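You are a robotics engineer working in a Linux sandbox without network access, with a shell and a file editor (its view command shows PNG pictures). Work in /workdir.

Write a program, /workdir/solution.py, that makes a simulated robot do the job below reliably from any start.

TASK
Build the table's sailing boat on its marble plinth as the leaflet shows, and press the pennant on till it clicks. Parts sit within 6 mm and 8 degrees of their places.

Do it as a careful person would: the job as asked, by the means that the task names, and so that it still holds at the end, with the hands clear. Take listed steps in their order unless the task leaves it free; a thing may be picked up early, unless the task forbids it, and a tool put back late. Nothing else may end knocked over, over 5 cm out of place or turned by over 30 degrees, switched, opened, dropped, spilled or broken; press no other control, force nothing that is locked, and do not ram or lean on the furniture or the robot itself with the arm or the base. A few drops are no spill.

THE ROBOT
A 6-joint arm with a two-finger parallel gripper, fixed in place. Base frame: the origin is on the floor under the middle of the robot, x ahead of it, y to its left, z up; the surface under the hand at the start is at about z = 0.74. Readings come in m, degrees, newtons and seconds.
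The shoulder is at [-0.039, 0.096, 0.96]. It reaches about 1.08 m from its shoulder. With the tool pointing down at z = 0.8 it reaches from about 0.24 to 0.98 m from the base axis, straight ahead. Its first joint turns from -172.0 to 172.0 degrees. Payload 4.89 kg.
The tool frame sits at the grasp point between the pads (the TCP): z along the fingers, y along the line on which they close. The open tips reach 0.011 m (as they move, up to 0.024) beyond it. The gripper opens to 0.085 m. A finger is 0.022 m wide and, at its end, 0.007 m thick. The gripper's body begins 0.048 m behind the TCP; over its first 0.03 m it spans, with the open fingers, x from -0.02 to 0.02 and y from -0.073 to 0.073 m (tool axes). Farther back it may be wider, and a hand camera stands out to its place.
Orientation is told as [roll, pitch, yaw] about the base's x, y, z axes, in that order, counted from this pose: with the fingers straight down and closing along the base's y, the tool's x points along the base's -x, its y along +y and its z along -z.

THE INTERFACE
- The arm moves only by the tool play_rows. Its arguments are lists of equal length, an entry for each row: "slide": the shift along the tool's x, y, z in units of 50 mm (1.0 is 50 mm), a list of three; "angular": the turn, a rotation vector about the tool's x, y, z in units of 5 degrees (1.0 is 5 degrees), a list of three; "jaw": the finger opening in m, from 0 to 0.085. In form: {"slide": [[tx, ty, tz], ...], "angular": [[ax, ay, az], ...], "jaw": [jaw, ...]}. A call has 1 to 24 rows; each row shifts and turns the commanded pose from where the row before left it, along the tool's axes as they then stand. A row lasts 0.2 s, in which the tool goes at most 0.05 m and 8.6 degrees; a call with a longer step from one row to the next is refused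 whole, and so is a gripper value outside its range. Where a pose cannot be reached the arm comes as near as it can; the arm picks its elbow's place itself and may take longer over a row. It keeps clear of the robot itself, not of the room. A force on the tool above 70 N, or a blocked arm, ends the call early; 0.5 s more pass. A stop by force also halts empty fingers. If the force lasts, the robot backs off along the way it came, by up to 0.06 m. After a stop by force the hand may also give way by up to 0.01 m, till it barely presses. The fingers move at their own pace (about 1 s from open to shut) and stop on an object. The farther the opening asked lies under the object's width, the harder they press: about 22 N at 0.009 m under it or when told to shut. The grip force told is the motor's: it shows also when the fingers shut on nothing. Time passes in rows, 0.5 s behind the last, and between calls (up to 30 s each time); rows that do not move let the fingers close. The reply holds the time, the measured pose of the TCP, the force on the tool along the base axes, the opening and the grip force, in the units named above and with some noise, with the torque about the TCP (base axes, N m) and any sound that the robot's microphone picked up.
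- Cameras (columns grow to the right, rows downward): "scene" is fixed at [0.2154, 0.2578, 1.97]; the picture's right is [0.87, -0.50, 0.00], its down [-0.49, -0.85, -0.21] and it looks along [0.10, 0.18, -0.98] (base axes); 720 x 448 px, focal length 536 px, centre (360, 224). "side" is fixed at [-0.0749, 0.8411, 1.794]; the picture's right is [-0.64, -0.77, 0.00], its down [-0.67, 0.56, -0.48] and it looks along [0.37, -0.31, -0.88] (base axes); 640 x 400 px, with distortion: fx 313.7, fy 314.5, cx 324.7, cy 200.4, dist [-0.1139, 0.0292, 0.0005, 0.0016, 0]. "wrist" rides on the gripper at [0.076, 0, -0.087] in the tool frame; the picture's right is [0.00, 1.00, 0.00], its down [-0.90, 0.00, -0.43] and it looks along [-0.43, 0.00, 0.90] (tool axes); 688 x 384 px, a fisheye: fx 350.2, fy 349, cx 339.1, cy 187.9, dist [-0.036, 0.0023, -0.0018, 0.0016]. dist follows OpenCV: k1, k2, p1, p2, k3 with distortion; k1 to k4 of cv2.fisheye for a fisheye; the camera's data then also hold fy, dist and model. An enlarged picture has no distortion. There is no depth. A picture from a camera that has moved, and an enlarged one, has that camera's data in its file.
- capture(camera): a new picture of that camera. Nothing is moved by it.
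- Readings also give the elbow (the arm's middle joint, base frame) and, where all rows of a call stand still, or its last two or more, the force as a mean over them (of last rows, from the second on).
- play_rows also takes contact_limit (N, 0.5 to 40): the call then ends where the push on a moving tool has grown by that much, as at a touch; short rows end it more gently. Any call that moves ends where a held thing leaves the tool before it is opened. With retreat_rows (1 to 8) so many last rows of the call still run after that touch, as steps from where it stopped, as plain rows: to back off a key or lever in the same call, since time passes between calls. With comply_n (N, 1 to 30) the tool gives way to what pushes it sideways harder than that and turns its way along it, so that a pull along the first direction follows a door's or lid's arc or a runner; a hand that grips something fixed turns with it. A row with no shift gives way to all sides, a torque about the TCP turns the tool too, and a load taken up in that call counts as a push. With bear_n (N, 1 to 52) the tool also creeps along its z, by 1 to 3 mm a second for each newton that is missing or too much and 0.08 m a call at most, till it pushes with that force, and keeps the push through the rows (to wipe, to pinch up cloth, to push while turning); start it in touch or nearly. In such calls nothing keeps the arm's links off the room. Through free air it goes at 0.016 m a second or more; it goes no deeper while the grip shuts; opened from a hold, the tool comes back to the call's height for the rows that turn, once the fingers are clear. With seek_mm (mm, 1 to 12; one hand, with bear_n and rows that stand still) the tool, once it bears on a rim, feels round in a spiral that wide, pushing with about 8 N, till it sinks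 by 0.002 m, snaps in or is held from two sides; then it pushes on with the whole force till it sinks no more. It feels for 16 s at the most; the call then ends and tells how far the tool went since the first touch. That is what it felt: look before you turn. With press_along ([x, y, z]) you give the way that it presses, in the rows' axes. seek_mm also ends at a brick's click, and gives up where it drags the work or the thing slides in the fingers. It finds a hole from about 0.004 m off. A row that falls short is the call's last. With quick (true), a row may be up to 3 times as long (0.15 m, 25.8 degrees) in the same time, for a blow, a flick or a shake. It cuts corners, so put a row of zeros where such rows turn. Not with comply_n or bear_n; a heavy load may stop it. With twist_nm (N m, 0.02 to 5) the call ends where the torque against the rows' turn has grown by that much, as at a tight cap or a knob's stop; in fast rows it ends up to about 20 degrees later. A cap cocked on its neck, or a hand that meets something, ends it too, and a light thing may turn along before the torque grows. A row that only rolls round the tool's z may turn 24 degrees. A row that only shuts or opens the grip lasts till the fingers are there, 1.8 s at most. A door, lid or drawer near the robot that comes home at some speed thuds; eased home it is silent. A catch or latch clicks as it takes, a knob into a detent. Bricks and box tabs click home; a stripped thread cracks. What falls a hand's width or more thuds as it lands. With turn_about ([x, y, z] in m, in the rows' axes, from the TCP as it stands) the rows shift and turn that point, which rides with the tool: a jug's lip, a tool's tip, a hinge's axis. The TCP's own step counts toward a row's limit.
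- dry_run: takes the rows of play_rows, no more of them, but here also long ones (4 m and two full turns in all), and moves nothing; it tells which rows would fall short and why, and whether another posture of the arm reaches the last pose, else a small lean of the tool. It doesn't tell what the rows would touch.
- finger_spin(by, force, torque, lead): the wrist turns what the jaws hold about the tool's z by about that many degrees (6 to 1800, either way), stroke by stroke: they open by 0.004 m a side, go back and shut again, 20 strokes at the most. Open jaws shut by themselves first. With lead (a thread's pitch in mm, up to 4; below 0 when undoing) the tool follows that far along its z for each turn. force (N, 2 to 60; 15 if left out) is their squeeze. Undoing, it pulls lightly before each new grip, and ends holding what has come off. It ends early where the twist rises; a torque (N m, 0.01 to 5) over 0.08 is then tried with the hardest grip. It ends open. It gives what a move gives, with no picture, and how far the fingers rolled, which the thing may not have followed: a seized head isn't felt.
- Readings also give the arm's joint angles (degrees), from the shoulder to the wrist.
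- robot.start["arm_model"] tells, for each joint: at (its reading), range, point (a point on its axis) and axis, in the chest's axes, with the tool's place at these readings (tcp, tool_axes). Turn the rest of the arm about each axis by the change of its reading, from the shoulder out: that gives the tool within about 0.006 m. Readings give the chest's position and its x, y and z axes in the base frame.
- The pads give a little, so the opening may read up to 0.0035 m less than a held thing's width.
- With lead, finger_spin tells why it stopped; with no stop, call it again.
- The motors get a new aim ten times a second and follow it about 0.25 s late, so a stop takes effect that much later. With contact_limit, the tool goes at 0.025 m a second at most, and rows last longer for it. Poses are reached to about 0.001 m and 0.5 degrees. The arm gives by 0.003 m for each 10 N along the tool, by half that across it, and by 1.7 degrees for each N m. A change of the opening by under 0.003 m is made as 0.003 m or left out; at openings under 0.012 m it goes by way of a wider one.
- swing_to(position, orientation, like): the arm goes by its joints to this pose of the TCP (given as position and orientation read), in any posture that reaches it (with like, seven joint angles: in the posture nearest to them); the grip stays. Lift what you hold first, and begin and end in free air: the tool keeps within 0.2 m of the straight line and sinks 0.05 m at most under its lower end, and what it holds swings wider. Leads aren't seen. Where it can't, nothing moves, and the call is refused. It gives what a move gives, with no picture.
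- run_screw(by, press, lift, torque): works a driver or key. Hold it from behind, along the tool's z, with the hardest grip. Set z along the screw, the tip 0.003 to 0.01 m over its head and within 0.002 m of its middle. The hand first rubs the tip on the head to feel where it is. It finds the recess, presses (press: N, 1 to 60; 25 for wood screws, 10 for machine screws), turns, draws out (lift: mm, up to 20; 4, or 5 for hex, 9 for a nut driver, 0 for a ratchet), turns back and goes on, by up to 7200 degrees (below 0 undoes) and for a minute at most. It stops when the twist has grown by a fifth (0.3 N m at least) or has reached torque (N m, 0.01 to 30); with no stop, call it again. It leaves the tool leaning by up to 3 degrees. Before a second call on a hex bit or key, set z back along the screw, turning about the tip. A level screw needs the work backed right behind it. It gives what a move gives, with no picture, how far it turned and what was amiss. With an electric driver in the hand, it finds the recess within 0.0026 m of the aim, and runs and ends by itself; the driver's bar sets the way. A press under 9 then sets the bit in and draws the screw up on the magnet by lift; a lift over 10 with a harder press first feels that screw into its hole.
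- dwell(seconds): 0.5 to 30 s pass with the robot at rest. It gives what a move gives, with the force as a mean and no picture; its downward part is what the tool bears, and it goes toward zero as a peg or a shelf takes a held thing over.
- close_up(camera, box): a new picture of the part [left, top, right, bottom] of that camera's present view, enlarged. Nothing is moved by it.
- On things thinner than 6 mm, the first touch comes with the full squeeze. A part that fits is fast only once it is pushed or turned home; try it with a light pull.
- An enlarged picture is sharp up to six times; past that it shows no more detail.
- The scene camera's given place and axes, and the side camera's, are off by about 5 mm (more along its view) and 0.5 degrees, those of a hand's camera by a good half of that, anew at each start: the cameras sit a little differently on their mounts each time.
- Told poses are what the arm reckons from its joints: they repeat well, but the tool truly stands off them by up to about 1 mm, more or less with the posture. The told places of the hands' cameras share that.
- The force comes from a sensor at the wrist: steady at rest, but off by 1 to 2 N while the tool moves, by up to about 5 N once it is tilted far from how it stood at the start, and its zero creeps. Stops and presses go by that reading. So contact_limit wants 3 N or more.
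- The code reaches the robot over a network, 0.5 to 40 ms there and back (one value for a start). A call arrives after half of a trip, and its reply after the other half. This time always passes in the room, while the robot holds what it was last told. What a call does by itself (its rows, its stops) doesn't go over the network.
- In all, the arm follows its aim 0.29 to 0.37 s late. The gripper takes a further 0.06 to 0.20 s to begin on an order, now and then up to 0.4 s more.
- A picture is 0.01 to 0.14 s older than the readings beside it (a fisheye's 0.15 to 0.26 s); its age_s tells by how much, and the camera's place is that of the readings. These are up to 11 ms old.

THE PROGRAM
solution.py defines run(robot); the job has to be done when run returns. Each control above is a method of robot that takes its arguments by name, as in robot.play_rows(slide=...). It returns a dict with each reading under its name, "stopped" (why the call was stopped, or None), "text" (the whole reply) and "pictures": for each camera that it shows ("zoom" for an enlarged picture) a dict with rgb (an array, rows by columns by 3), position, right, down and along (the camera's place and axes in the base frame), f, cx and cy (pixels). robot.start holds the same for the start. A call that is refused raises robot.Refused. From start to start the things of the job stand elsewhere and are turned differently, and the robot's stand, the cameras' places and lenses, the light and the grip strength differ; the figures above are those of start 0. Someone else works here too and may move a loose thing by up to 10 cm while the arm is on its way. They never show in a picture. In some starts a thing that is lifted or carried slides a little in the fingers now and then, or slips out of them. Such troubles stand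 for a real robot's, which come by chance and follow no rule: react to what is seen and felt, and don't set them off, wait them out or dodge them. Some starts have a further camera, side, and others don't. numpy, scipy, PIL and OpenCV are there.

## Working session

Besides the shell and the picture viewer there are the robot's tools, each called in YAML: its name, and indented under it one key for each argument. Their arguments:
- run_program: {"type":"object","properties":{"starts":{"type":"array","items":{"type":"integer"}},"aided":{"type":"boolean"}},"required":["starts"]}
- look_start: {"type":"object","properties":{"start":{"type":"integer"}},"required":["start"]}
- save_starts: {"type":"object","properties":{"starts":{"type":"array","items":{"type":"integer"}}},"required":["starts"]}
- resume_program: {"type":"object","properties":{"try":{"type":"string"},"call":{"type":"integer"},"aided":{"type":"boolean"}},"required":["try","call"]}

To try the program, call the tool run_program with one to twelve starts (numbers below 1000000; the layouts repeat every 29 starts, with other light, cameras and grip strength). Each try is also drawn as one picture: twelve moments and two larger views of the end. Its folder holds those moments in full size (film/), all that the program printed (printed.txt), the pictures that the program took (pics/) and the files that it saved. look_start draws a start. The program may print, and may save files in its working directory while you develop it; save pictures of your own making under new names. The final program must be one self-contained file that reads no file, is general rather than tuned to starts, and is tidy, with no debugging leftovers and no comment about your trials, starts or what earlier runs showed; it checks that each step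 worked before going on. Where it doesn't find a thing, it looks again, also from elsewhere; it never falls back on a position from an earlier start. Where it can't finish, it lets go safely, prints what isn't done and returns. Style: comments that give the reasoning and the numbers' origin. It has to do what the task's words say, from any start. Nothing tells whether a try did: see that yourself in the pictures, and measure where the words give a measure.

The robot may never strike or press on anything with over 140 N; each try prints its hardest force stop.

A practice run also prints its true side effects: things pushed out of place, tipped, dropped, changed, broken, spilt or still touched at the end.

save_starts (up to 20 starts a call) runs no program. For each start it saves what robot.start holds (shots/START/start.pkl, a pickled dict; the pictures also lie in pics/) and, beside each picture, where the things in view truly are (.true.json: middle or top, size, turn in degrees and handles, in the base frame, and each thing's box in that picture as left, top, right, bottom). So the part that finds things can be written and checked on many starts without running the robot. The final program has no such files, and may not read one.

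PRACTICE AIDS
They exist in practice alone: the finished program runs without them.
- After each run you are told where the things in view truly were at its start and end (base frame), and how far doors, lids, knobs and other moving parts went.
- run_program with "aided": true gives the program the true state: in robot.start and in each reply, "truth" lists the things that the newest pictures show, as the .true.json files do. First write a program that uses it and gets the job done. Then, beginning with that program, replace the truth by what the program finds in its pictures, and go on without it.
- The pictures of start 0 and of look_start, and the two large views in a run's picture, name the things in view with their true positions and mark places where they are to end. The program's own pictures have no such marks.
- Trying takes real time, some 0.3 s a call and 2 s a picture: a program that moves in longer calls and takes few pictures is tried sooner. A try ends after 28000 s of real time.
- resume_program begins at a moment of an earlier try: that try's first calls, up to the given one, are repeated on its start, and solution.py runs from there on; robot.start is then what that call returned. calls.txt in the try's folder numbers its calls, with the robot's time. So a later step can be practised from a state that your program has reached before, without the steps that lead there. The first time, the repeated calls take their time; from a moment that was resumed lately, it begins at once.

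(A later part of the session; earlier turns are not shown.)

```bash
cd /workdir; ./sm.sh 020_start9 020_start10 020_start12 020_start13; cat sm.sh; cat lg.sh; cat dev/hooks.py
```

```text
=== 020_start9
[317   506]  take_aim -> False
[317   506]  study
[410   643]  . 2  [ 441.3  417.5 1026.1] F [-0.4, 0.6, 12.8] w 0.0 heard: snap
The boat is built, and its pennant has clicked.
=== 020_start10
[ 44   100]   measure -> False
[ 44   100]   find hull
[415   662]  . 2  [ 477.7  453.2 1026.7] F [-0.1, 0.0, 12.9] w 0.0 heard: snap
The boat is built, and its pennant has clicked.
=== 020_start12
[ 41    96]   identify -> False
[ 48   111]   identify -> False
[ 51   118]   identify -> False
[ 61   141]   identify -> False
[ 67   150]   identify -> False
[ 70   158]   identify -> False
[ 81   182]   identify -> False
[ 87   192]   identify -> False
[189   360]  take_aim -> False
[189   360]  study
[240   456]   measure -> False
[240   456]   relocate wheel
[246   464]    measure -> False
[435   767]  take_aim -> False
[435   767]  study
[469   817]  . 2  [ 581.5  415.7 1027.1] F [-0.6, 0.9, 16.1] w 0.0 heard: snap
The boat is built, and its pennant has clicked.
=== 020_start13
[ 62   132]  take_aim -> False
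[ 62   132]  study
Trying again, as the wheel needs another hold.
Trying again, as the rudder has slipped out of the fingers.
[324   548]  take_aim -> False
[324   548]  study
[455   739]  . 2  [ 705.7  183.3 1026.4] F [-0.9, 1.2, 16.6] w 0.0 heard: snap
The boat is built, and its pennant has clicked.
#!/bin/bash
# sm.sh run... : short story of a run
for r in "$@"; do echo "=== $r"; grep -a "Trying again\|Looking again\|Not done\|is built\|-> False\|heard\|relocate\|lay_down\|study$\|shove\|Traceback\|Error\|LONG\|find \|stays" runs/$r/printed.txt | grep -av "^\[ *[0-9]* *[0-9]*\]  find " | sed 's/stopped in row \([0-9]*\): the force on the tool changed.*/TOUCH \1/; s/; the commanded pose.*//' | cut -c1-140 | uniq -c | sed 's/^ *1 //'; done
#!/bin/bash
# lg.sh run from_call to_call [pattern to drop]
awk -v a=$2 -v b=$3 '{ if (match($0,/^\[ *[0-9]+/)) c=substr($0,2,RLENGTH-1)+0; if (c>=a && c<=b) print }' runs/$1/printed.txt | grep -v "mean force:\|aim off" | grep -v "${4:-XXXX}" | sed 's/stopped in row \([0-9]*\): the force on the tool changed.*/TOUCH \1/' | cut -c1-170


# ---- development hooks (not part of the final program)
import time as _time, pickle as _pickle, traceback as _tb
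np.set_printoptions(precision=2, suppress=True, linewidth=200)
_NAMES={'boat hull':'hull','blue cabin':'cabin','red lifebuoy':'lifebuoy','steering wheel':'wheel','boat rudder':'rudder','blue mizzen sail':'mizzen','orange jib sail':'jib','white main sail':'main sail','red pennant':'pennant','marble plinth':'plinth'}
_G={'depth':0,'n':0,'call':0,'t':0.0,'truth':{},'pic':0}
def _log(*a): print(f"[{_G['call']:3d} {_G['t']:5.0f}]"+' '*_G['depth'],*a,flush=True)
def _name(shape): return next((n for n,s in SHAPES.items() if s is shape),'assembly')
def _d(a,b):
    s=as_step(inverse(a)@b); return f"{s[:3]*1000} {np.degrees(s[3:])}"
class _Robot:
    def __init__(s,r): s.r=r; s.start=r.start; s.Refused=r.Refused
    def __getattr__(s,k):
        def f(**kw):
            r=getattr(s.r,k)(**kw); _G['call']+=1; _G['t']=r.get('time',_G['t'])
            if k in('capture','close_up'): _G['pic']+=1
            for t in r.get('truth',[]): _G['truth'][_NAMES.get(t['name'],t['name'])]=t
            if k in('play_rows','dwell'):
                extra=[l for l in r['text'].split('\n') if not l.startswith(('time','position','orientation','contact_force','wrist_torque','grip_','joint','elbow','chest'))and l.strip()]
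                if r['stopped'] or 'contact_limit' in kw or 'bear_n' in kw or any('sound' in l or 'hear' in l or 'click' in l or 'thud' in l for l in extra) or np.abs(r['contact_force']).max()>7:
                    _log('.',len(kw.get('jaw',[])),kw.get('contact_limit',''),np.array(r['position'])*1000,'F',r['contact_force'],'w',r['grip_width'],' '.join(extra)[:150])
            return r
        return f
_fit=fit
def fit(pictures,shape,place,spread,others=(),width=0.004,frame=None):
    R=_fit(pictures,shape,place,spread,others,width,frame); new,q=R[:2]; n=_name(shape)
    t=_G['truth'].get(n); e='' if t is None else f" err {(apply(new,shape.middle)-t['centre'])*1000}"
    _G['n']+=1; _log(f"fit#{_G['n']} {n} q={q:.2f} d={R.doubt:.2f} moved {_d(place,new)}{e}")
    ims=[]
    for p in pictures:
        im=np.ascontiguousarray(p.rgb.astype(np.uint8)); o=Outline(p,shape,new,others).search(.0006)
        ok=(np.abs(o.misfit(new))<np.maximum(.0004,o.scale))&(o.weight>.3) if len(o.points) else []
        for px,g,f in zip(o.pixels,ok,o.faint): cv2.circle(im,tuple(np.round(px*8).astype(int)),8,(0,255,255) if f else (0,0,255) if g else (255,0,255),-1,cv2.LINE_AA,3)
        ims.append(cv2.resize(im,(im.shape[1]*688//im.shape[0],688)))
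    cv2.imwrite(f"f{_G['n']:03d}_{n.replace(' ','')}.jpg",np.hstack(ims)[...,::-1],[1,85])
    return R
_calibrate=calibrate
def calibrate(pictures,bodies,*a):
    r=_calibrate(pictures,bodies,*a); _log('calibrate',_d(np.eye(4),r[0]),'body',_d(bodies[0][1],r[1].place),np.round(r[1][1:],2)); return r
def _wrap(cls,k):
    f=getattr(cls,k)
    def g(s,*a,**kw):
        _log(k,*[x for x in a if isinstance(x,(str,tuple,float))]); _G['depth']+=1; t=_time.process_time()
        try: r=f(s,*a,**kw)
        finally: _G['depth']-=1
        if isinstance(r,(bool,np.bool_,str)): _log(k,'->',r)
        if k=='route' and r:
            h=s.tools[r[0]]; _log('route ->',r[1].carrier,'w',s.widths[r[0]],'tcp',h[:3,3]*1000,'z',h[:3,2],f'{_time.process_time()-t:.1f}s')
        if k in('build','survey') and cls is Builder:
            _pickle.dump((s.world.places,s.world.cloth,s.eyes.wrist_fix,s.eyes.scene.camera,s.eyes.table_pixels,_G['call']),open(f"state_{a[0].replace(' ','') if a else 'survey'}{'_2' if a and a[0] in _G.setdefault('built',[]) else ''}.pkl",'wb'))
            if a: _G['built'].append(a[0])
            if a: _log('DONE',a[0],_d(s.world.place_of(s.world.berths[a[0]]),s.world.places[a[0]]),f'cpu {_time.process_time():.0f} pics',_G['pic'])
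        return r
    setattr(cls,k,g)
for _c,_ks in ((Builder,'pick shove grasp study take_aim lower press_pennant release lay_down build survey'),(Scout,'relocate identify find measure refresh look_into_block calibrate_wrist'),(Planner,'route fallback')):
    for _k in _ks.split():
        if hasattr(_c,_k): _wrap(_c,_k)
_play=Arm.play
def _pl(s,poses,**kw):
    d=difference(s.aim,poses[0])
    if d[0]>.05 or d[1]>8.6: _log('LONG FIRST ROW',d,s.joints,s.aim[:3,3],poses[0][:3,3])
    r=_play(s,poses,**kw); d=difference(s.aim,s.tool)
    if d[0]>.002 or d[1]>1: _log('aim off',np.array(d)*(1000,1),s.joints)
    return r
Arm.play=_pl
_feel=Arm.feel
def _fl(s):
    r=_feel(s)
    if __import__('sys')._getframe(1).f_code.co_name!='rest': _log('feel',r,s.tool[:3,3]*1000,s.width)
    return r
Arm.feel=_fl
_presence=Evidence.presence
def _pres(s,shape,place,reach=1):
    r=_presence(s,shape,place,reach); _G.setdefault('pres',[]).append(f"{_name(shape)[:4]} {r[0]:.2f}/{r[1]:.1f}"); return r
Evidence.presence=_pres
_log0=_log
def _log(*a):
    if _G.get('pres'): _log0('presence',', '.join(_G.pop('pres')))
    _log0(*a)
_run=run
def run(robot):
    if RESUME:
        places,cloth,wf,sc,tp,_G['call']=_pickle.loads(RESUME)
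        def survey(s):
            s.world.cloth,s.eyes.wrist_fix,s.eyes.scene.camera,s.eyes.table_pixels=cloth,wf,sc,tp
            for n in ['leaflet','plinth',*SPARE_X,*STEPS]:
                if n in places: s.world.set(n,places[n])
        Builder.survey=survey
        for c in ('wrist','scene'):
            if c not in robot.start.get('pictures',{}): robot.start.setdefault('pictures',{})[c]=robot.capture(camera=c)['pictures'][c]; _G['call']+=1
    try: _run(_Robot(robot))
    except Exception: _tb.print_exc(file=__import__('sys').stdout)
    _log('end cpu',_time.process_time(),'pics',_G['pic'])
```

```bash
cd /workdir; cat src/00_head.py src/10_geometry.py src/20_shapes.py src/25_parts.py src/30_hand.py
```

```text
import copy
from collections import namedtuple
from functools import cached_property, lru_cache
from itertools import chain, islice, product

import cv2
import numpy as np
from scipy.ndimage import gaussian_filter1d
from scipy.spatial import ConvexHull, cKDTree
from scipy.spatial.transform import Rotation

# --------------------------------------------------------------------------- geometry
# Poses are 4 x 4 matrices, lengths are metres, and angles are degrees.

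UP = np.array([0.0, 0.0, 1.0])


def pose(position=(0, 0, 0), rotation=None):
    result = np.eye(4)
    result[:3, 3] = position
    if rotation is not None:
        result[:3, :3] = rotation
    return result


def turn(axis, degrees):
    """A pure rotation about "x", "y", "z" or a unit vector."""
    if isinstance(axis, str):
        axis = np.eye(3)["xyz".index(axis)]
    return pose(rotation=cv2.Rodrigues(np.radians(degrees) * np.asarray(axis, float))[0])


def nudge(step):
    """The pose for six numbers: a shift and a rotation vector in radians."""
    return pose(step[:3], cv2.Rodrigues(np.array(step[3:6], float))[0])


def as_step(transform):
    """The inverse of nudge."""
    return np.r_[transform[:3, 3], Rotation.from_matrix(transform[:3, :3]).as_rotvec()]


def inverse(transform):
    back = transform[:3, :3].T
    return pose(-back @ transform[:3, 3], back)


def apply(transform, points):
    return np.asarray(points, float) @ transform[:3, :3].T + transform[:3, 3]


def shifted(transform, shift):
    """The same pose, moved along the base axes."""
    return pose(transform[:3, 3] + shift, transform[:3, :3])


def unit(vectors):
    vectors = np.asarray(vectors, float)
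    return vectors / np.maximum(np.linalg.norm(vectors, axis=-1, keepdims=True), 1e-12)


def angle_between(first, second):
    return float(np.degrees(np.arccos(np.clip(unit(first) @ unit(second), -1, 1))))


def tipping(start, end):
    """The least rotation that takes one direction to another."""
    axis = np.cross(start, end)
    return turn(unit(axis) if np.linalg.norm(axis) > 1e-9 else "x", angle_between(start, end))


def difference(first, second):
    """The distance and the angle between two poses."""
    cosine = (np.trace(first[:3, :3].T @ second[:3, :3]) - 1) / 2
    return (float(np.linalg.norm(first[:3, 3] - second[:3, 3])),
            float(np.degrees(np.arccos(np.clip(cosine, -1, 1)))))


def between(first, second, share):
    """The pose that lies the given share of the straight way from one pose to another."""
    swing = as_step(inverse(first) @ second)[3:] * share
    return pose(first[:3, 3] * (1 - share) + second[:3, 3] * share,
                first[:3, :3] @ cv2.Rodrigues(swing)[0])


def heading(transform):
    return float(np.degrees(np.arctan2(transform[1, 0], transform[0, 0])))


def levelled(transform):
    """The upright pose with the same place and heading."""
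    return pose(transform[:3, 3]) @ turn("z", heading(transform))


# --------------------------------------------------------------------------- shapes
# Every thing is a union of painted convex solids, given by their corners in millimetres.

# The paints' median colours in pictures that are balanced so that the cloth has its colour.
PAINTS = {
    "table": (112, 150, 118), "wood": (181, 148, 94), "pine": (199, 177, 112),
    "brass": (174, 143, 76), "hole": (57, 62, 57), "blue": (102, 160, 185),
    "navy": (84, 115, 125), "red": (175, 103, 80), "orange": (180, 115, 84),
    "white": (238, 249, 214), "marble": (213, 223, 187), "hand": (44, 50, 46),
}
PAINT = {name: index for index, name in enumerate(PAINTS)}


def box(x, y, z):
    return np.array([(a, b, c) for a in x for b in y for c in z], float)


def rounded_box(x, y, z, radius):
    """A box whose edges are rounded, with three facets to the quarter circle."""
    core = box(*[(low + radius, high - radius) for low, high in (x, y, z)])
    side, slant = radius, radius * np.sqrt(0.5)
    bumps = np.array([(side, 0, 0), (0, side, 0), (0, 0, side), (slant, slant, 0),
                      (slant, 0, slant), (0, slant, slant)])
    outward = np.sign(core - core.mean(0))
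    return (core[:, None] + outward[:, None] * bumps).reshape(-1, 3)


def lathe(profile, x=0.0, sides=20):
    """An upright round solid at the given x, from (z, radius) pairs."""
    angles = np.arange(sides) * 2 * np.pi / sides
    return np.array([(x + r * np.cos(a), r * np.sin(a), z) for z, r in profile for a in angles])


def rod(start, end, radius, sides=12):
    start, end = np.array(start, float), np.array(end, float)
    along = unit(end - start)
    first = unit(np.cross(along, (0.3, 1.0, 0.0) if abs(along[1]) < 0.9 else (1.0, 0.0, 0.0)))
    angles = np.arange(sides)[:, None] * 2 * np.pi / sides
    ring = radius * (np.cos(angles) * first + np.sin(angles) * np.cross(along, first))
    return np.vstack([start + ring, end + ring])


def plate(outline, thickness):
    """A flat piece in the boat's middle plane, from (x, z) corners."""
    return np.array([(x, y, z) for x, z in outline for y in (-thickness / 2, thickness / 2)])


def ring_pieces(radius, tube, count, sides=12):
    """A torus round z, as convex pieces."""
    around = np.arange(sides) * 2 * np.pi / sides
    reach, height = radius + tube * np.cos(around), tube * np.sin(around)
    cuts = [np.c_[reach * np.cos(a), reach * np.sin(a), height]
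            for a in np.arange(count + 1) * 2 * np.pi / count]
    return [np.vstack(pair) for pair in zip(cuts, cuts[1:])]


def square_hole(x, y, z, width):
    """The mouth of a hole, as a dark patch that stands a hair above the surface."""
    return box((x - width / 2, x + width / 2), (y - width / 2, y + width / 2), (z + 0.01, z + 0.04))


class Shape:
    """Painted convex solids, with what is needed to cast rays and to draw outlines."""

    def __init__(self, solids):
        corners, planes, edges, self.first_plane = [], [], [], []
        corner_count = plane_count = 0
        for number, (points, _) in enumerate(solids):
            hull = ConvexHull(points / 1000)
            _, kept, face = np.unique(np.round(hull.equations, 5) + 0.0, axis=0,
                                      return_index=True, return_inverse=True)
            face = face.ravel() + plane_count
            for one, triangle in enumerate(hull.simplices):
                for opposite, other in enumerate(hull.neighbors[one]):
                    if face[one] < face[other]:
                        ends = np.delete(triangle, opposite) + corner_count
                        edges.append((*ends, face[one], face[other], number))
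            self.first_plane.append(plane_count)
            corners.append(hull.points)
            planes.append(hull.equations[kept])
            corner_count += len(points)
            plane_count += len(kept)
        self.solids = corners
        self.first_corner = np.cumsum([0] + [len(points) for points in corners[:-1]])
        self.corners = np.vstack(corners)
        self.planes = np.vstack(planes)
        self.edges = np.array(edges)
        self.paints = np.array([PAINT[paint] for _, paint in solids])
        self.low, self.high = self.corners.min(0), self.corners.max(0)
        self.middle = (self.low + self.high) / 2
        self.radius = float(np.linalg.norm(self.corners - self.middle, axis=1).max())

    def cast(self, origin, rays):
        """For unit rays in the shape's frame: how far each goes, and which solid it meets."""
        reach, solid = np.full(len(rays), np.inf), np.zeros(len(rays), int)
        to_middle = self.middle - origin
        near = np.flatnonzero(to_middle @ to_middle - (rays @ to_middle) ** 2 < self.radius ** 2)
        gap = -(self.planes[:, :3] @ origin + self.planes[:, 3])
        for begin in range(0, len(near), 2000):
            chosen = near[begin:begin + 2000]
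            slope = rays[chosen] @ self.planes[:, :3].T
            slope[slope == 0] = 1e-12
            meets = gap / slope
            enter = np.maximum.reduceat(np.where(slope < 0, meets, -np.inf), self.first_plane, 1)
            leave = np.minimum.reduceat(np.where(slope > 0, meets, np.inf), self.first_plane, 1)
            enter[(enter >= leave) | (enter < 0)] = np.inf
            reach[chosen], solid[chosen] = enter.min(1), enter.argmin(1)
        return reach, solid

    def rim(self, eye):
        """The edges that bound each solid as seen from a point in the shape's frame."""
        facing = self.planes[:, :3] @ eye + self.planes[:, 3] > 0
        return self.edges[facing[self.edges[:, 2]] != facing[self.edges[:, 3]]]

    def resting(self, down):
        """The pose on z = 0 in which the given direction of the shape points down."""
        rotation = tipping(down, -UP)
        x, y, _ = apply(rotation, self.middle)
        return shifted(rotation, (-x, -y, -apply(rotation, self.corners)[:, 2].min()))

    @cached_property
    def cloud(self):
        """Points on the outside, about 3 mm apart (more on large things), for clearances."""
        return self.surface(max(0.003, self.radius / 35))

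    @cached_property
    def fine_cloud(self):
        return self.surface(max(0.001, self.radius / 130))

    def surface(self, spacing):
        found = []
        for points in self.solids:
            for a, b, c in points[ConvexHull(points).simplices]:
                steps = int(np.linalg.norm([b - a, c - a, c - b], axis=1).max() / spacing) + 1
                i, j = np.triu_indices(steps + 1)
                found.append(a + np.outer(i, b - a) / steps + np.outer(j - i, c - a) / steps)
        found = np.vstack(found)
        return found[np.unique(np.round(found / spacing), axis=0, return_index=True)[1]]


# --------------------------------------------------------------------------- the kit
# All sizes were measured in close-ups of the hand's camera. A part's frame has x toward the bow
# and z up; its origin lies on the axis of its tenon or hole, at the level that it is seated on.

TABLE = 0.74
HOLE = 8.6                # square holes; the 8 mm tenons have chamfers of 0.9 mm
TENON = 22.0              # how deep a tenon goes in
DECK_HOLES = {"rudder": -145, "mizzen": -100, "wheel": -68, "main sail": 16, "jib": 112}
SPARE_X = {"sail block": -50, "fittings block": -71}      # each block has one empty hole
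DECK_HALF_WIDTHS = (20.0, 22.6, 24.7, 26.45, 27.75, 28.6, 29.0, 29.05, 28.8, 28.2, 27.05, 25.2,
                    22.5, 18.95, 14.4, 8.8, 2.0)          # every 20 mm from stern to bow


def tenon(top):
    return np.vstack([box((-4, 4), (-4, 4), (top, 1.5 - TENON)),
                      box((-3.1, 3.1), (-3.1, 3.1), (-TENON,))]), "wood"


def plinth_solids():
    solids = [(rounded_box((-120, 120), (-50, 50), (0, 20), 1.5), "marble"),
              (box((-35, 35), (-50.4, -50), (3, 17)), "brass")]         # the name plate
    for x, radius in ((-50, 5.5), (50, 4.0)):       # the thick peg is the one toward the stern
        solids += [(lathe([(20, 13), (30, 13)], x), "brass"),
                   (lathe([(30, radius), (43, radius), (46, radius - 1.85)], x), "brass")]
    return solids


def hull_solids():
    def waterline(z, length, width):
        return np.array([(x * length, side * half * width, z) for side in (-1, 1)
                         for x, half in zip(range(-160, 161, 20), DECK_HALF_WIDTHS)])
    lines = [waterline(0, 1, 1), waterline(-0.3, 1, 1), waterline(-26.4, 0.93, 0.94),
             waterline(-46, 0.75, 0.63)]
    solids = [(np.vstack(lines[k:k + 2]), paint) for k, paint in enumerate(("wood", "white", "navy"))]
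    solids += [(square_hole(x, 0, 0, HOLE), "hole") for x in DECK_HOLES.values()]
    return solids + [(lathe([(0, 4), (8.5, 4), (12, 2.3)], -28), "brass"),      # the cabin's peg
                     (lathe([(0, 6), (12.5, 6), (16, 4)], 70), "brass")]        # the bollard


def wheel_solids():
    hub = np.array([-8.0, 0.0, 23.5])
    solids = [tenon(0), (rounded_box((-6, 6), (-6, 6), (0, 27.4), 0.9), "brass")]
    solids += [(piece[:, [2, 0, 1]] + hub, "wood") for piece in ring_pieces(12.55, 1.83, 16, 8)]
    for angle in np.arange(4) * np.pi / 4:
        spoke = 17 * np.array([0, np.cos(angle), np.sin(angle)])
        solids.append((rod(hub - spoke, hub + spoke, 1.13, 6), "wood"))
    return solids


def mast_solids(foot, top, boom, tack, clew, head, paint):
    """A round mast on a square tenon, with a boom (x, z, radius) and a triangular sail."""
    boom_end, boom_z, boom_radius = boom
    return [tenon(foot), (lathe([(foot, 5.47), (top, 5.47)]), "wood"),
            (rod((-4.5, 0, boom_z), (boom_end, 0, boom_z), boom_radius), "wood"),
            (plate([(-5.2, tack), (clew, tack), (-5.2, head)], 2.5), paint)]


def block_solids(spare_x):
    return [(box((-85, 85), (-60, 60), (0, 30)), "pine"), (square_hole(spare_x, -35, 30, HOLE), "hole")]


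SOLIDS = {
    "plinth": plinth_solids(),
    "hull": hull_solids(),
    "cabin": [(box((-62, 16), (-18, 18), (0, 20)), "blue")]
    + [(square_hole(x, 0, z, 10.3), "hole") for x, z in ((0, 20), (0, -0.05), (-44, -0.05))],
    "lifebuoy": [(piece + (0, 0, 5.3), "white" if k // 3 % 2 else "red")
                 for k, piece in enumerate(ring_pieces(12.75, 5.3, 24, 14))],
    "wheel": wheel_solids(),
    "rudder": [tenon(-0.4), (rounded_box((-34, 8), (-6, 6), (-0.4, 15), 1.4), "wood"),
               (plate([(-20, -0.4), (-34, -0.4), (-45.9, -28), (-20, -28)], 4.2), "navy")],
    "mizzen": mast_solids(22.8, 115.0, (-63.9, 34.0, 2.9), 37.3, -60.4, 110.3, "blue"),
    "jib": [tenon(28), (rod((20.5, 0, 24.3), (-78.2, 0, 141.7), 2.07), "wood"),
            (plate([(18.6, 24.4), (-73.8, 28.1), (-77.9, 140.5)], 2.4), "orange")],
    "main sail": mast_solids(41.1, 165.0, (-99.9, 50.1, 2.9), 53.4, -96.6, 160.7, "white")
    + [(lathe([(165, 3.2), (176.3, 3.2), (178, 2.1)]), "brass")],
    "pennant": [(lathe([(0, 7.5), (18.7, 7.5), (22, 5.45)]), "brass"),
                (plate([(-7, 3.2), (-7, 19.6), (-41, 11.85)], 2.0), "red")],
    "sail block": block_solids(SPARE_X["sail block"]),
    "fittings block": block_solids(SPARE_X["fittings block"])
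    + [(lathe([(30, 3), (38.5, 3), (40, 2.1)], 60) - (0, 35, 0), "pine")],      # the pennant's pin
    "leaflet": [(np.vstack([box((-210, 210), (-97, 50), (0,)), box((-210, 210), (53,), (265,)),
                            box((-130, 130), (97,), (0,))]), "white")],
}
SHAPES = {name: Shape(solids) for name, solids in SOLIDS.items()}

def both_sides(x, y, z):
    return [(x, y, z), (x, -y, z)]


# The ways in which a thing can lie, as its direction that then points down: the faces of its
# convex hull that have the centre of mass over them. The most usual one comes first.
BOTTOM, TOP = (0, 0, -1), (0, 0, 1)
DOWN_SIDES = {
    "hull": [BOTTOM, *both_sides(0.02, 0.91, -0.41), *both_sides(0.03, 1, -0.07)],
    "cabin": [BOTTOM, TOP, *both_sides(0, 1, 0)],
    "wheel": [(1, 0, 0), (-0.985, 0, -0.17), *both_sides(0.66, 0.75, 0),
              *both_sides(0.14, 0.96, -0.25)],
    "rudder": [*both_sides(0, 1, 0), (0.25, 0, -0.97), TOP, (0.98, 0, -0.18)],
    "mizzen": both_sides(-0.04, 1, 0),
    "jib": both_sides(-0.027, 1, 0),
    "main sail": both_sides(-0.026, 1, 0),
    "pennant": [BOTTOM, TOP, *both_sides(-0.156, 0.988, 0)],
}
RESTS = {name: [shape.resting(side) for side in DOWN_SIDES.get(name, [BOTTOM])]
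         for name, shape in SHAPES.items()}


def finger_reach(jaw):
    """How far the tips stand beyond the TCP. They swing on links, from 0.011 m when open to
    0.024 m when shut, and an arc of radius 0.057 m passes through these two figures."""
    sine = jaw / 2 / 0.057 - 0.096
    return 0.024 - 0.057 * (1 - np.sqrt(1 - sine ** 2))


@lru_cache(maxsize=None)
def hand_shape(jaw_mm):
    """The hand as its camera sees it, a little too large, to mask what it hides."""
    half, tip = jaw_mm / 2, finger_reach(jaw_mm / 1000) * 1000
    solids = [box((-39, 39), (-40, 40), (-140, -62))]
    for side in (-1, 1):
        flip = (1, side, 1)
        solids.append(box((-12.5, 12.5), (half - 0.5, half + 9), (tip - 40, tip + 1.5)) * flip)
        solids.append(np.vstack([box((-15, 15), (half + 4, half + 14), (tip - 20,)),
                                 box((-16, 16), (half - 2, half + 32), (tip - 58, tip - 40))]) * flip)
        solids.append(np.vstack([box((-21, 21), (half - 2, half + 14), (tip - 46, tip - 34)),
                                 box((-21, 21), (4, 22), (-85, -70))]) * flip)
        solids.append(np.vstack([box((-15, 15), (half + 15, half + 33), (tip - 58, tip - 42)),
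                                 box((-15, 15), (30, 70), (-100, -80))]) * flip)
    return Shape([(points, "hand") for points in solids])
```

```bash
cd /workdir; cat src/80_builder.py src/70_eyes.py
```

```text
# --------------------------------------------------------------------------- building

BACK = pose((0, 0, -APPROACH))
PADS = pose((0, 0, 0.012))        # about where the pads bear on a part, in the tool frame
ROLLING = ("lifebuoy", "mizzen", "main sail", "pennant")
HOVER = 0.01                      # how far a part stays over its peg or hole till it is lowered
# Where to try, in mm, if a part lands on the rim. A chamfer takes up about 1.2 mm.
NUDGES = [[(0, 0, 0), *[radius * turn("z", yaw)[:3, 0] for yaw in range(first, 360, step)]]
          for radius, first, step in ((1.3, 0, 90), (1.5, 45, 90), (2.6, 0, 45))]


class Builder:
    """Takes the parts and puts them in their places, looking before and after each move."""

    def __init__(self, robot):
        self.arm, self.world = Arm(robot), World()
        self.eyes = Eyes(self.arm, self.world)
        self.scout = Scout(self.eyes)
        self.target = None        # the berth that the held part is going to
        self.pinch = None         # the hold in which it was picked
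        self.unladen = None       # the force on the tool just before a grip
        self.failed_holds = {name: [] for name in STEPS}

    def carry_to(self, tool):
        self.arm.go(Room(self.world.bodies()), tool)

    def pick(self, name):
        """Takes a part in a hold that suits its next berth, and lifts it clear."""
        arm, world = self.arm, self.world
        planner, source = Planner(world, name, self.failed_holds[name]), world.berth_now(name)
        route = planner.route(source)
        if route is None:
            self.shove(name, planner)
            raise Trouble(f"no hold reached the {name} where it lay")
        index, self.target = route
        hold, width = planner.tools[index], planner.widths[index]
        opening = planner.visit(source, hold, width)[1]
        self.failed_holds[name].append(hold)
        arm.go(Room(world.bodies()), source.offset @ hold @ BACK, opening)

        # Someone may have moved the part while the arm was on its way.
        picture = self.eyes.close_up(apply(source.offset, SHAPES[name].cloud))
        if self.scout.refit(name, [picture]).doubt > MUCH_DOUBT:
            self.scout.relocate(name)
            raise Trouble(f"the {name} was not as it had been seen")
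        source = world.berth_now(name)
        if not Planner(world, name).serves(source, hold, width):
            raise Trouble(f"the {name} needs another hold")

        mishap = self.grasp(source.offset @ hold, width) or self.lift(name, source.entry + 0.02)
        if mishap:
            self.let_go(opening)
            self.scout.relocate(name)
            raise Trouble(f"{mishap} at the {name}")
        self.failed_holds[name].pop()
        arm.part, arm.hold, self.pinch = name, hold, hold
        world.forget(name)

    def shove(self, name, planner):
        """Pushes a part out of a tight spot, and looks how it lies then."""
        arm, world = self.arm, self.world
        plan = None if world.berths[name] else planner.shove()
        if plan:
            tool, shift = plan
            arm.go(Room(world.bodies()), tool @ BACK, 0)
            arm.grip(0)
            if not arm.straight(tool, 0.003, contact_limit=4):
                arm.slide(shift, 0.003, contact_limit=5)
                world.set(name, shifted(world.places[name], (arm.tool - tool)[:3, 3] * 0.8))
                arm.slide(-0.2 * shift)
            arm.straight(arm.aim @ BACK, 0.008)
        self.scout.relocate(name)

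    def grasp(self, tool, width):
        """Brings the fingers round a part, ready to stop at a touch. Returns any mishap."""
        arm = self.arm
        arm.reach(tool @ BACK, 0.02, 0.001)
        stopped = (arm.straight(tool @ pose((0, 0, -0.012)), 0.005, contact_limit=5)
                   or arm.straight(tool, 0.002, contact_limit=5))
        if not stopped:
            arm.reach(tool)
        elif difference(arm.tool, tool)[0] < 0.003:       # the tips have brushed the table
            arm.slide(0.001 * UP)
        else:
            return "the fingers met something"
        self.unladen = arm.feel()
        arm.grip(0)
        return "the grip failed" if abs(arm.width - width) > 0.0045 else None     # pads give 3.5 mm

    def lift(self, name, height):
        """Lifts what is gripped, and weighs it on the way. Returns any mishap."""
        # The hull weighs 2.4 N and the other parts under 0.6 N. A tenon that jams would take its
        # block along, which takes 2.5 N to tip.
        arm = self.arm
        down, width, most = arm.aim, arm.width, 4.5 if name == "hull" else 2.1
        for rise in (0.008, height):
            stopped = arm.straight(shifted(down, rise * UP), 0.004)
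            if arm.width < max(EMPTY, width - 0.005):
                return "the fingers slipped off"
            if stopped or (self.unladen - arm.feel())[2] > most:
                arm.straight(down, 0.002, contact_limit=8)
                return "something stuck"
        return None

    def let_go(self, opening):
        """Opens the fingers and draws them back along the way that they came."""
        self.arm.grip(opening)
        self.arm.part = None
        self.arm.straight(self.arm.aim @ BACK, 0.008)

    def squared_hold(self):
        """The hold without the tilts and shifts that flat pads do not allow: these are errors."""
        pinch, hold = self.pinch, self.arm.hold
        if self.arm.part in ROLLING:
            pinch = turn("z", heading(hold @ turn("z", 90)) - heading(pinch @ turn("z", 90))) @ pinch
        slide = as_step(inverse(pinch @ PADS) @ hold @ PADS) * (1, 0, 1, 0, 1, 0)
        return pinch @ PADS @ nudge(slide) @ inverse(PADS)

    def fit_in_hand(self, pictures, spread, width, slides=(np.eye(4),)):
        """Fits the held part, starting from its hold with each of some slides between the pads."""
        arm, name, pads = self.arm, self.arm.part, self.arm.tool @ PADS

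        def fits(places):
            for place in places:
                yield fit(pictures, SHAPES[name], place, spread, self.world.bodies(), width, pads)

        square = inverse(self.squared_hold() @ PADS)
        first, *others = [pads @ slide @ square for slide in slides]
        best = best_of(fits([first, arm.held_place, *others]), 0.5)
        # A round part rolls between the pads, and a fit may then take one face of its thin sail or
        # flag for the other.
        rolled = [best.place @ turn("z", side * roll) for roll in (3, 7, 13, 22, 35) for side in (-1, 1)]
        return best_of(chain([best], fits(rolled if name in ROLLING else [])), 0.5)

    def hover_pose(self):
        seated = self.world.place_of(self.target) @ self.arm.hold
        return shifted(seated, (self.target.entry + HOVER) * UP)

    def take_aim(self, most_doubt):
        """Looks at the part and its berth in one picture, so that the arm's errors cancel.

        Returns whether both are about as they were thought to be.
        """
        arm, world, carrier = self.arm, self.world, self.target.carrier
        mouth = apply(world.place_of(self.target), SHAPES[arm.part].cloud)
        if carrier:
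            points = apply(world.places[carrier], SHAPES[carrier].cloud)
            mouth = points[cKDTree(mouth).query(points)[0] < 0.008]
        picture = self.eyes.view_berth(self.hover_pose(), mouth, carrier)

        # As the pads close, a part may turn a little between them, and a round one may roll.
        held = self.fit_in_hand([picture], spreads((1, 0.5, 1), (3, 1.5, 5)), 0.004)
        pads = arm.tool @ PADS
        x, _, z, _, swing, _ = as_step(inverse(pads) @ held.place @ inverse(arm.held_place) @ pads)
        if held.doubt > most_doubt or np.hypot(x, z) > 0.0018 or abs(np.degrees(swing)) > 2.5:
            return False
        arm.hold = inverse(held.place) @ arm.tool
        if not carrier:
            return True

        place, rocks = world.places[carrier], carrier in WITH_TENON
        seen = fit([picture], SHAPES[carrier], place,
                   spreads(1.5, 0.7 if rocks else (0.05, 0.05, 0.2)),
                   [*world.bodies([carrier]), *arm.carried(arm.tool)], 0.005, place if rocks else None)
        if seen.support < GOOD_FIT and seen.doubt > most_doubt + 0.25:
            self.scout.relocate(carrier)
            return False
        world.set(carrier, seen.place)
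        return True

    def study(self):
        """Finds how the part has slid in the fingers, and a berth that suits the new hold."""
        arm = self.arm
        pictures = self.eyes.view_held()
        slides = [pose((x, 0, z)) @ turn("y", swing) for swing in (0, -8, 8, -18, 18, -32, 32, -55, 55)
                  for x, z in ((0, 0), (0, 0.008), (-0.008, 0.003), (0.008, 0.003))]
        best = self.fit_in_hand(pictures, spreads((4, 0.5, 4), (3, 6, 6)), 0.008, slides)
        if not best.sound:
            return False
        arm.hold = inverse(best.place) @ arm.tool
        planner = Planner(self.world, arm.part)
        if not planner.serves(self.target, arm.hold, arm.width):
            self.target = planner.fallback(arm.hold, arm.width)
        return self.target is not None

    def lower(self, nudges):
        """Lowers the part by feel. Returns whether it is down; if not, it is drawn out again."""
        arm, berth = self.arm, self.target
        place = self.world.place_of(berth)
        axis, seated = place[:3, 2] if berth.entry else UP, place @ arm.hold
        spare = Planner(self.world, arm.part).tip_height(berth, arm.hold, arm.width)
        lowest = max(-0.004, 0.0007 - spare)

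        def height():
            return (arm.tool - seated)[:3, 3] @ axis

        self.carry_to(self.hover_pose())
        for aside in nudges:
            arm.reach(shifted(seated, place[:3, :3] @ aside / 1000 + (berth.entry + 0.003) * axis), 0.004)
            # A stop comes 0.25 s late, so 1 mm rows add some 3 N to the limit. The second,
            # firmer push lets a chamfer bend the arm the rest of the way aside.
            for limit in (4, 7):
                arm.slide((lowest - height()) * axis, 0.001, contact_limit=limit)
                arm.check_held()
                if height() < max(lowest, 0) + 0.002 or not berth.entry:
                    return True
            if height() < min(0.007, berth.entry / 3):
                return True
            wedged = height() < berth.entry - 0.004       # in the hole, but askew
            arm.slide((berth.entry + 0.003 - height()) * axis, 0.002)
            if wedged:
                break
        arm.slide(HOVER * axis)
        return False

    def put(self):
        """Brings the held part to its berth, or to another if it has slid too far in the fingers."""
        self.arm.check_held()
        patterns = list(NUDGES)
        for attempt in range(7):
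            if not patterns or (attempt > 0 and not self.study()):
                break
            # A part that has just been studied is trusted more: the hand may see little of it.
            if self.take_aim(0.5 + 0.1 * attempt if attempt else 0.35) and self.lower(patterns.pop(0)):
                return self.release()
        return self.lay_down()

    def release(self):
        """Lets go of a part at its berth, and looks how it has come to stand."""
        arm, name = self.arm, self.arm.part
        opening = Planner(self.world, name).visit(self.target, arm.hold, arm.width)[1]
        self.let_go(opening or openings(arm.width)[1])
        self.world.set(name, self.world.place_of(self.target))
        self.scout.confirm(name)

    def lay_down(self):
        """Lays a part whose hold is unknown or useless on a free spot, by feel."""
        arm, name = self.arm, self.arm.part
        spot = self.world.free_spot(name)
        level = tipping(arm.aim[:3, 2], -UP) @ pose(rotation=arm.aim[:3, :3])
        hangs = 0.024 - min(0.0, apply(level, arm.load)[:, 2].min())
        self.carry_to(shifted(level, spot + (hangs + SHAPES[name].radius / 2) * UP))
        arm.straight(shifted(level, spot + (finger_reach(arm.width) + 0.002) * UP), 0.002,
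                     contact_limit=3.5)
        self.let_go(OPEN)
        if not self.scout.identify(name, pose(spot) @ RESTS[name][0]):
            self.world.forget(name)

    def build(self, name):
        """Does one step of the leaflet, looking again and trying anew when something goes wrong."""
        setbacks = 0      # how often the part has been held up since it was picked
        for _ in range(16):
            try:
                if setbacks > 1 and self.arm.part:
                    self.lay_down()
                if not self.arm.part and name not in self.world.places:
                    self.scout.find(name)
                if self.world.seated(name):
                    return
                self.scout.refresh()
                if not self.arm.part:
                    setbacks = 0
                    self.pick(name)
                self.put()
            except Trouble as trouble:
                setbacks += 1
                print(f"Trying again, as {trouble}.")
        raise Hopeless(f"the {name} would not go in its place")

    def press_pennant(self):
        """Pushes the pennant with the shut fingertips. Returns whether it has clicked."""
        arm = self.arm
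        top = self.world.places["pennant"] @ pose((0, 0, SHAPES["pennant"].high[2]))
        above = top @ turn("x", 180) @ pose((0, 0, -0.02 - finger_reach(0)))
        self.eyes.move([(0, above @ turn("z", yaw)) for yaw in range(0, 360, 30)], lambda *_: 0, 0.003)
        arm.grip(0)
        start, free = arm.aim, arm.feel()
        arm.straight(start @ pose((0, 0, 0.028)), 0.001, contact_limit=4)
        # Each step adds about 4 N, and push fits go home under 30 N at most.
        for _ in range(16):
            if arm.clicked or (arm.feel() - free)[2] > 34:
                break
            arm.straight(arm.aim @ pose((0, 0, 0.0015)), 0.001)
        arm.straight(start, 0.003)
        return arm.clicked

    def survey(self):
        for aside in 2 * self.eyes.aside_poses():
            try:
                return self.scout.survey(aside)
            except Trouble as trouble:
                print(f"Looking again, as {trouble}.")
        raise Hopeless("the kit cannot be made out")

    def work(self):
        self.survey()
        for name in STEPS:
            self.arm.clicked = False
            self.build(name)
        for _ in range(3):
            if self.arm.clicked or self.press_pennant():
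                break
            self.scout.confirm("pennant")
            self.build("pennant")
        else:
            raise Hopeless("the pennant does not click")
        for name in STEPS:        # a later step may have disturbed an earlier one
            self.scout.confirm(name)
            self.build(name)

    def retire(self):
        """Lays down whatever is still held, and takes the hand away from the boat."""
        try:
            if self.arm.part:
                self.lay_down()
            floor = TABLE if len(self.world.places) > len(STEPS) else SKY
            self.arm.go(Room(self.world.bodies(), floor), self.eyes.aside_poses()[0])
        except (Trouble, self.arm.robot.Refused) as reason:
            print(f"The arm stays where it is, as {reason}.")


def run(robot):
    builder = Builder(robot)
    try:
        builder.work()
        print("The boat is built, and its pennant has clicked.")
    except (Hopeless, Trouble, robot.Refused) as reason:
        missing = [name for name in STEPS if not builder.world.seated(name)]
        print(f"Not done, as {reason}. Not in place: {', '.join(missing) or 'nothing'}.")
    builder.retire()
# --------------------------------------------------------------------------- taking pictures

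SKY = TABLE + 0.22            # above the tallest mast in its block
FOLDED = (3, 95, 98, 90)      # joints two to five for a hand drawn in, 0.35 m over the table
WOODEN = [PAINT[paint] for paint in ("wood", "pine", "brass", "orange")]


def some(points, count=40):
    """An even sample of a cloud."""
    return points[::max(1, len(points) // count)]


def cheapest(options, extra):
    """Of (cost, option) pairs, the option that is cheapest with its extra cost; or None.

    The extra costs take long to work out, so they are asked for only while they can matter.
    """
    best = np.inf, None
    for cost, option in sorted(options, key=lambda pair: pair[0]):
        if cost >= best[0]:
            break
        best = min(best, (cost + extra(option), option), key=lambda pair: pair[0])
    return best[1]


def plainly_seen(eye, points, screens, behind):
    """The share of the points that no screen hides, and that have no wood behind them."""
    rays = unit(points - eye)
    free = trace(eye, rays, screens)[0] > np.linalg.norm(points - eye, axis=1) - 0.002
    return float(np.mean(free & ~np.isin(trace(eye, rays, behind)[3], WOODEN)))


class Eyes:
    """Takes pictures, and brings the arm to where a camera sees what is wanted."""

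    def __init__(self, arm, world):
        self.arm, self.world = arm, world
        self.lenses = arm.robot.start["pictures"]
        self.wrist_fix = np.eye(4)        # how the hand's camera sits off its told pose
        self.scene = Picture(self.lenses["scene"])        # keeps the scene camera's true pose
        self.scene.hidden = arm_mask(self.scene, arm.joints)
        self.table_pixels = None
        self.outline_table(self.scene)

    def outline_table(self, picture):
        self.table_pixels = table_outline(picture)
        self.world.cloth = picture.at_height(self.table_pixels, TABLE)[:, :2].astype(np.float32)

    def from_above(self, data):
        picture = Picture(data, self.arm.tool, self.arm.width).seen_from(self.scene.camera)
        picture.hidden = arm_mask(picture, self.arm.joints)
        return picture

    def overview(self, new_outline=False):
        """A picture of the scene camera, in which all but the table top is masked."""
        self.arm.rest()
        picture = self.from_above(self.arm.robot.capture(camera="scene")["pictures"]["scene"])
        picture.hand += self.arm.carried(self.arm.tool)
        if new_outline:
            self.outline_table(picture)
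        table = cv2.fillConvexPoly(np.zeros(picture.hidden.shape, np.uint8), self.table_pixels, 1)
        picture.hidden |= table == 0
        return picture

    def aside_poses(self):
        """Two poses that keep the arm out of the scene camera's way, the nearer one first."""
        moments = cv2.moments(self.world.cloth)
        x, y = np.array([moments["m10"], moments["m01"]]) / moments["m00"] - SHOULDER[:2]
        now = self.arm.joints
        # The hand stands 15 degrees left of the upper arm, so it comes 60 degrees to either side.
        bases = np.clip(np.degrees(np.arctan2(y, x)) + (-80, 45), JOINT_LOW[0] + 1, JOINT_HIGH[0] - 1)
        return [posture([base, *FOLDED, np.clip(now[5], -160, 160)])[0]
                for base in sorted(bases, key=lambda base: abs(base - now[0]))]

    def enlarge(self, camera, pixels, border):
        """The data of an enlarged, square picture round some pixels of a camera's view."""
        size = np.array(self.lenses[camera]["rgb"].shape[1::-1])
        pixels = np.clip(pixels, 0, size)
        half = np.ptp(pixels, axis=0).max() / 2 + border
        half = np.clip(half, size.max() / 12, size.min() / 2 - 1)       # sixfold is the sharpest
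        middle = np.clip((pixels.min(0) + pixels.max(0)) / 2, half + 0.5, size - half - 0.5)
        corners = np.r_[middle - half, middle + half].tolist()
        self.arm.rest()
        return self.arm.robot.close_up(camera=camera, box=corners)["pictures"]["zoom"]

    def close_up(self, points, margin=0.01):
        """An enlarged picture from the hand of the points, as far as its camera sees them."""
        lens = self.lenses["wrist"]
        local = apply(inverse(self.arm.tool @ CAMERA), points)
        off_axis = np.arctan2(np.hypot(local[:, 0], local[:, 1]), local[:, 2])[:, None]
        pixels = unit(local[:, :2]) * lens["f"] * off_axis * (1 + lens["dist"][0] * off_axis ** 2)
        data = self.enlarge("wrist", pixels + (lens["cx"], lens["cy"]),
                            margin * lens["f"] / np.median(local[:, 2]))
        picture = Picture(data, self.arm.tool, self.arm.width)
        picture.cloth = self.world.cloth
        return picture.seen_from(picture.mount @ self.wrist_fix)

    def close_up_from_above(self, points):
        picture = self.from_above(self.enlarge("scene", self.scene.project(points), 15))
        picture.play = 0.002      # its pose was found at the table's level, and the arm errs too
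        return picture

    def move(self, options, extra, gap, floor=TABLE):
        """Goes to the cheapest of some (cost, tool pose) pairs that leaves the given gap."""
        arm, room = self.arm, Room(self.world.bodies(), floor)
        jaw, load = arm.width if arm.part else OPEN, arm.load
        reachable = [(cost + 0.5 * travel(arm.joints, joints), (tool, joints))
                     for cost, tool in options if (joints := joints_for(tool)) is not None]
        best = cheapest(reachable, lambda option: extra(*option)
                        if room.gap(option[1], jaw, load) > gap else np.inf)
        if best is None:
            raise Trouble("the arm finds no place to look from")
        arm.go(room, best[0])

    def view(self, points, others, margin=0.01, headings=None, lean=0, floor=TABLE):
        """Goes to where the hand's camera sees the points past the other bodies, and looks.

        The look is to have one of the `headings`, and the hand about the given `lean`; the camera
        looks 25.5 degrees flatter than the hand leans.
        """
        middle = (points.min(0) + points.max(0)) / 2
        # The picture spans 31 degrees to each side, and the fingers reach 0.13 m past the camera.
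        distance = max(0.19, 2.0 * (np.linalg.norm(points - middle, axis=1).max() + margin))
        hand = hand_shape(round((self.arm.width if self.arm.part else OPEN) * 1000))
        options = []
        for yaw, tilt, more in product(range(0, 360, 15), (-15, 0, 15, 30), (0, 0.05, 0.12, 0.2)):
            astray = np.abs((yaw - np.array(headings or yaw) + 180) % 360 - 180).min()
            options.append(((astray + abs(tilt - lean)) / 40 + more / 0.1,
                            pose(middle) @ turn("z", yaw) @ turn("y", 180 - tilt)
                            @ pose(-apply(CAMERA, (0, 0, distance + more)))))

        def hidden(tool, _):
            eye, screens = apply(tool, CAMERA[:3, 3]), [*others, (hand, tool), *self.arm.carried(tool)]
            return (5 - 4 * in_sight(eye, some(points), screens)
                    - plainly_seen(eye, some(points), [], others))

        self.move(options, hidden, 0.028, floor)
        picture = self.close_up(points, margin)
        picture.hand += self.arm.carried(self.arm.tool)
        return picture

    def view_berth(self, hover, mouth, carrier):
        """A picture from beside a berth, of the held part and of the hole or peg it is to meet.

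        Right over the berth the part would hide the hole, and wood does not show before wood.
        """
        arm, bodies = self.arm, self.world.bodies()
        hand, others = hand_shape(round(arm.width * 1000)), self.world.bodies([carrier])
        load = arm.load
        heights = apply(hover, load)[:, 2]
        foot = some(load[heights < heights.min() + 0.02])

        def unclear(tool, _):
            camera = tool @ CAMERA
            local = apply(inverse(camera), mouth)
            framed = np.mean(np.all(np.abs(local[:, :2]) < local[:, 2:] * (0.8, 0.5), axis=1))
            screens = [*others, (hand, tool), *arm.carried(tool)]
            return 0.3 * (2 - plainly_seen(camera[:3, 3], apply(tool, foot), [], bodies)
                          - framed * plainly_seen(camera[:3, 3], some(mouth), screens, others))

        self.move([(up + out, shifted(hover, out * turn("z", yaw)[:3, 0] + up * UP))
                   for up, out, yaw in product((0, 0.02, 0.05, 0.1, 0.16), (0.03, 0.05, 0.08, 0.12),
                                               range(0, 360, 30))], unclear, 0.012)
        return self.close_up(np.vstack([apply(arm.tool, load), mouth]))

    def view_held(self):
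        """Pictures of the held part from both cameras.

        The hand's camera sees a flat part edge on, and cannot tell how far it has slid or swung
        between the pads. So the hand leans aside till the scene camera sees the part's side.
        """
        arm, bodies, eye = self.arm, self.world.bodies(), self.scene.eye
        hand, load = hand_shape(round(arm.width * 1000)), some(arm.load, 80)

        def unclear(tool, joints):
            points = apply(tool, load)
            rays = unit(points - eye)
            middles, radii = arm_cover(joints)
            passes = np.linalg.norm(np.cross(middles - eye, rays[:, None]), axis=2)
            on_cloth = [cv2.pointPolygonTest(self.table_pixels, pixel, True) > 15
                        for pixel in self.scene.project(points).tolist()]
            share = np.mean(np.all(passes > radii, axis=1) & on_cloth)
            return 2 - (1.5 * share * plainly_seen(eye, points, [(hand, tool)], bodies)
                        + 0.5 * plainly_seen(apply(tool, CAMERA[:3, 3]), points, [], bodies))

        options = []
        for x, y, z, yaw, lean in product((-0.2, -0.1, 0, 0.1, 0.2), (-0.2, -0.1, 0, 0.1, 0.2),
                                          (0.16, 0.26), range(0, 360, 30), (-60, -45, 45, 60)):
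            tool = (pose(self.world.places["plinth"][:3, 3] + (x, y, z))
                    @ turn("z", yaw) @ turn("x", 180 + lean))
            options.append((1 - abs(tool[:3, 1] @ unit(tool[:3, 3] - eye)), tool))
        self.move(options, unclear, 0.025)
        points = apply(arm.tool, arm.load)
        return [self.close_up(points), self.close_up_from_above(points)]
```

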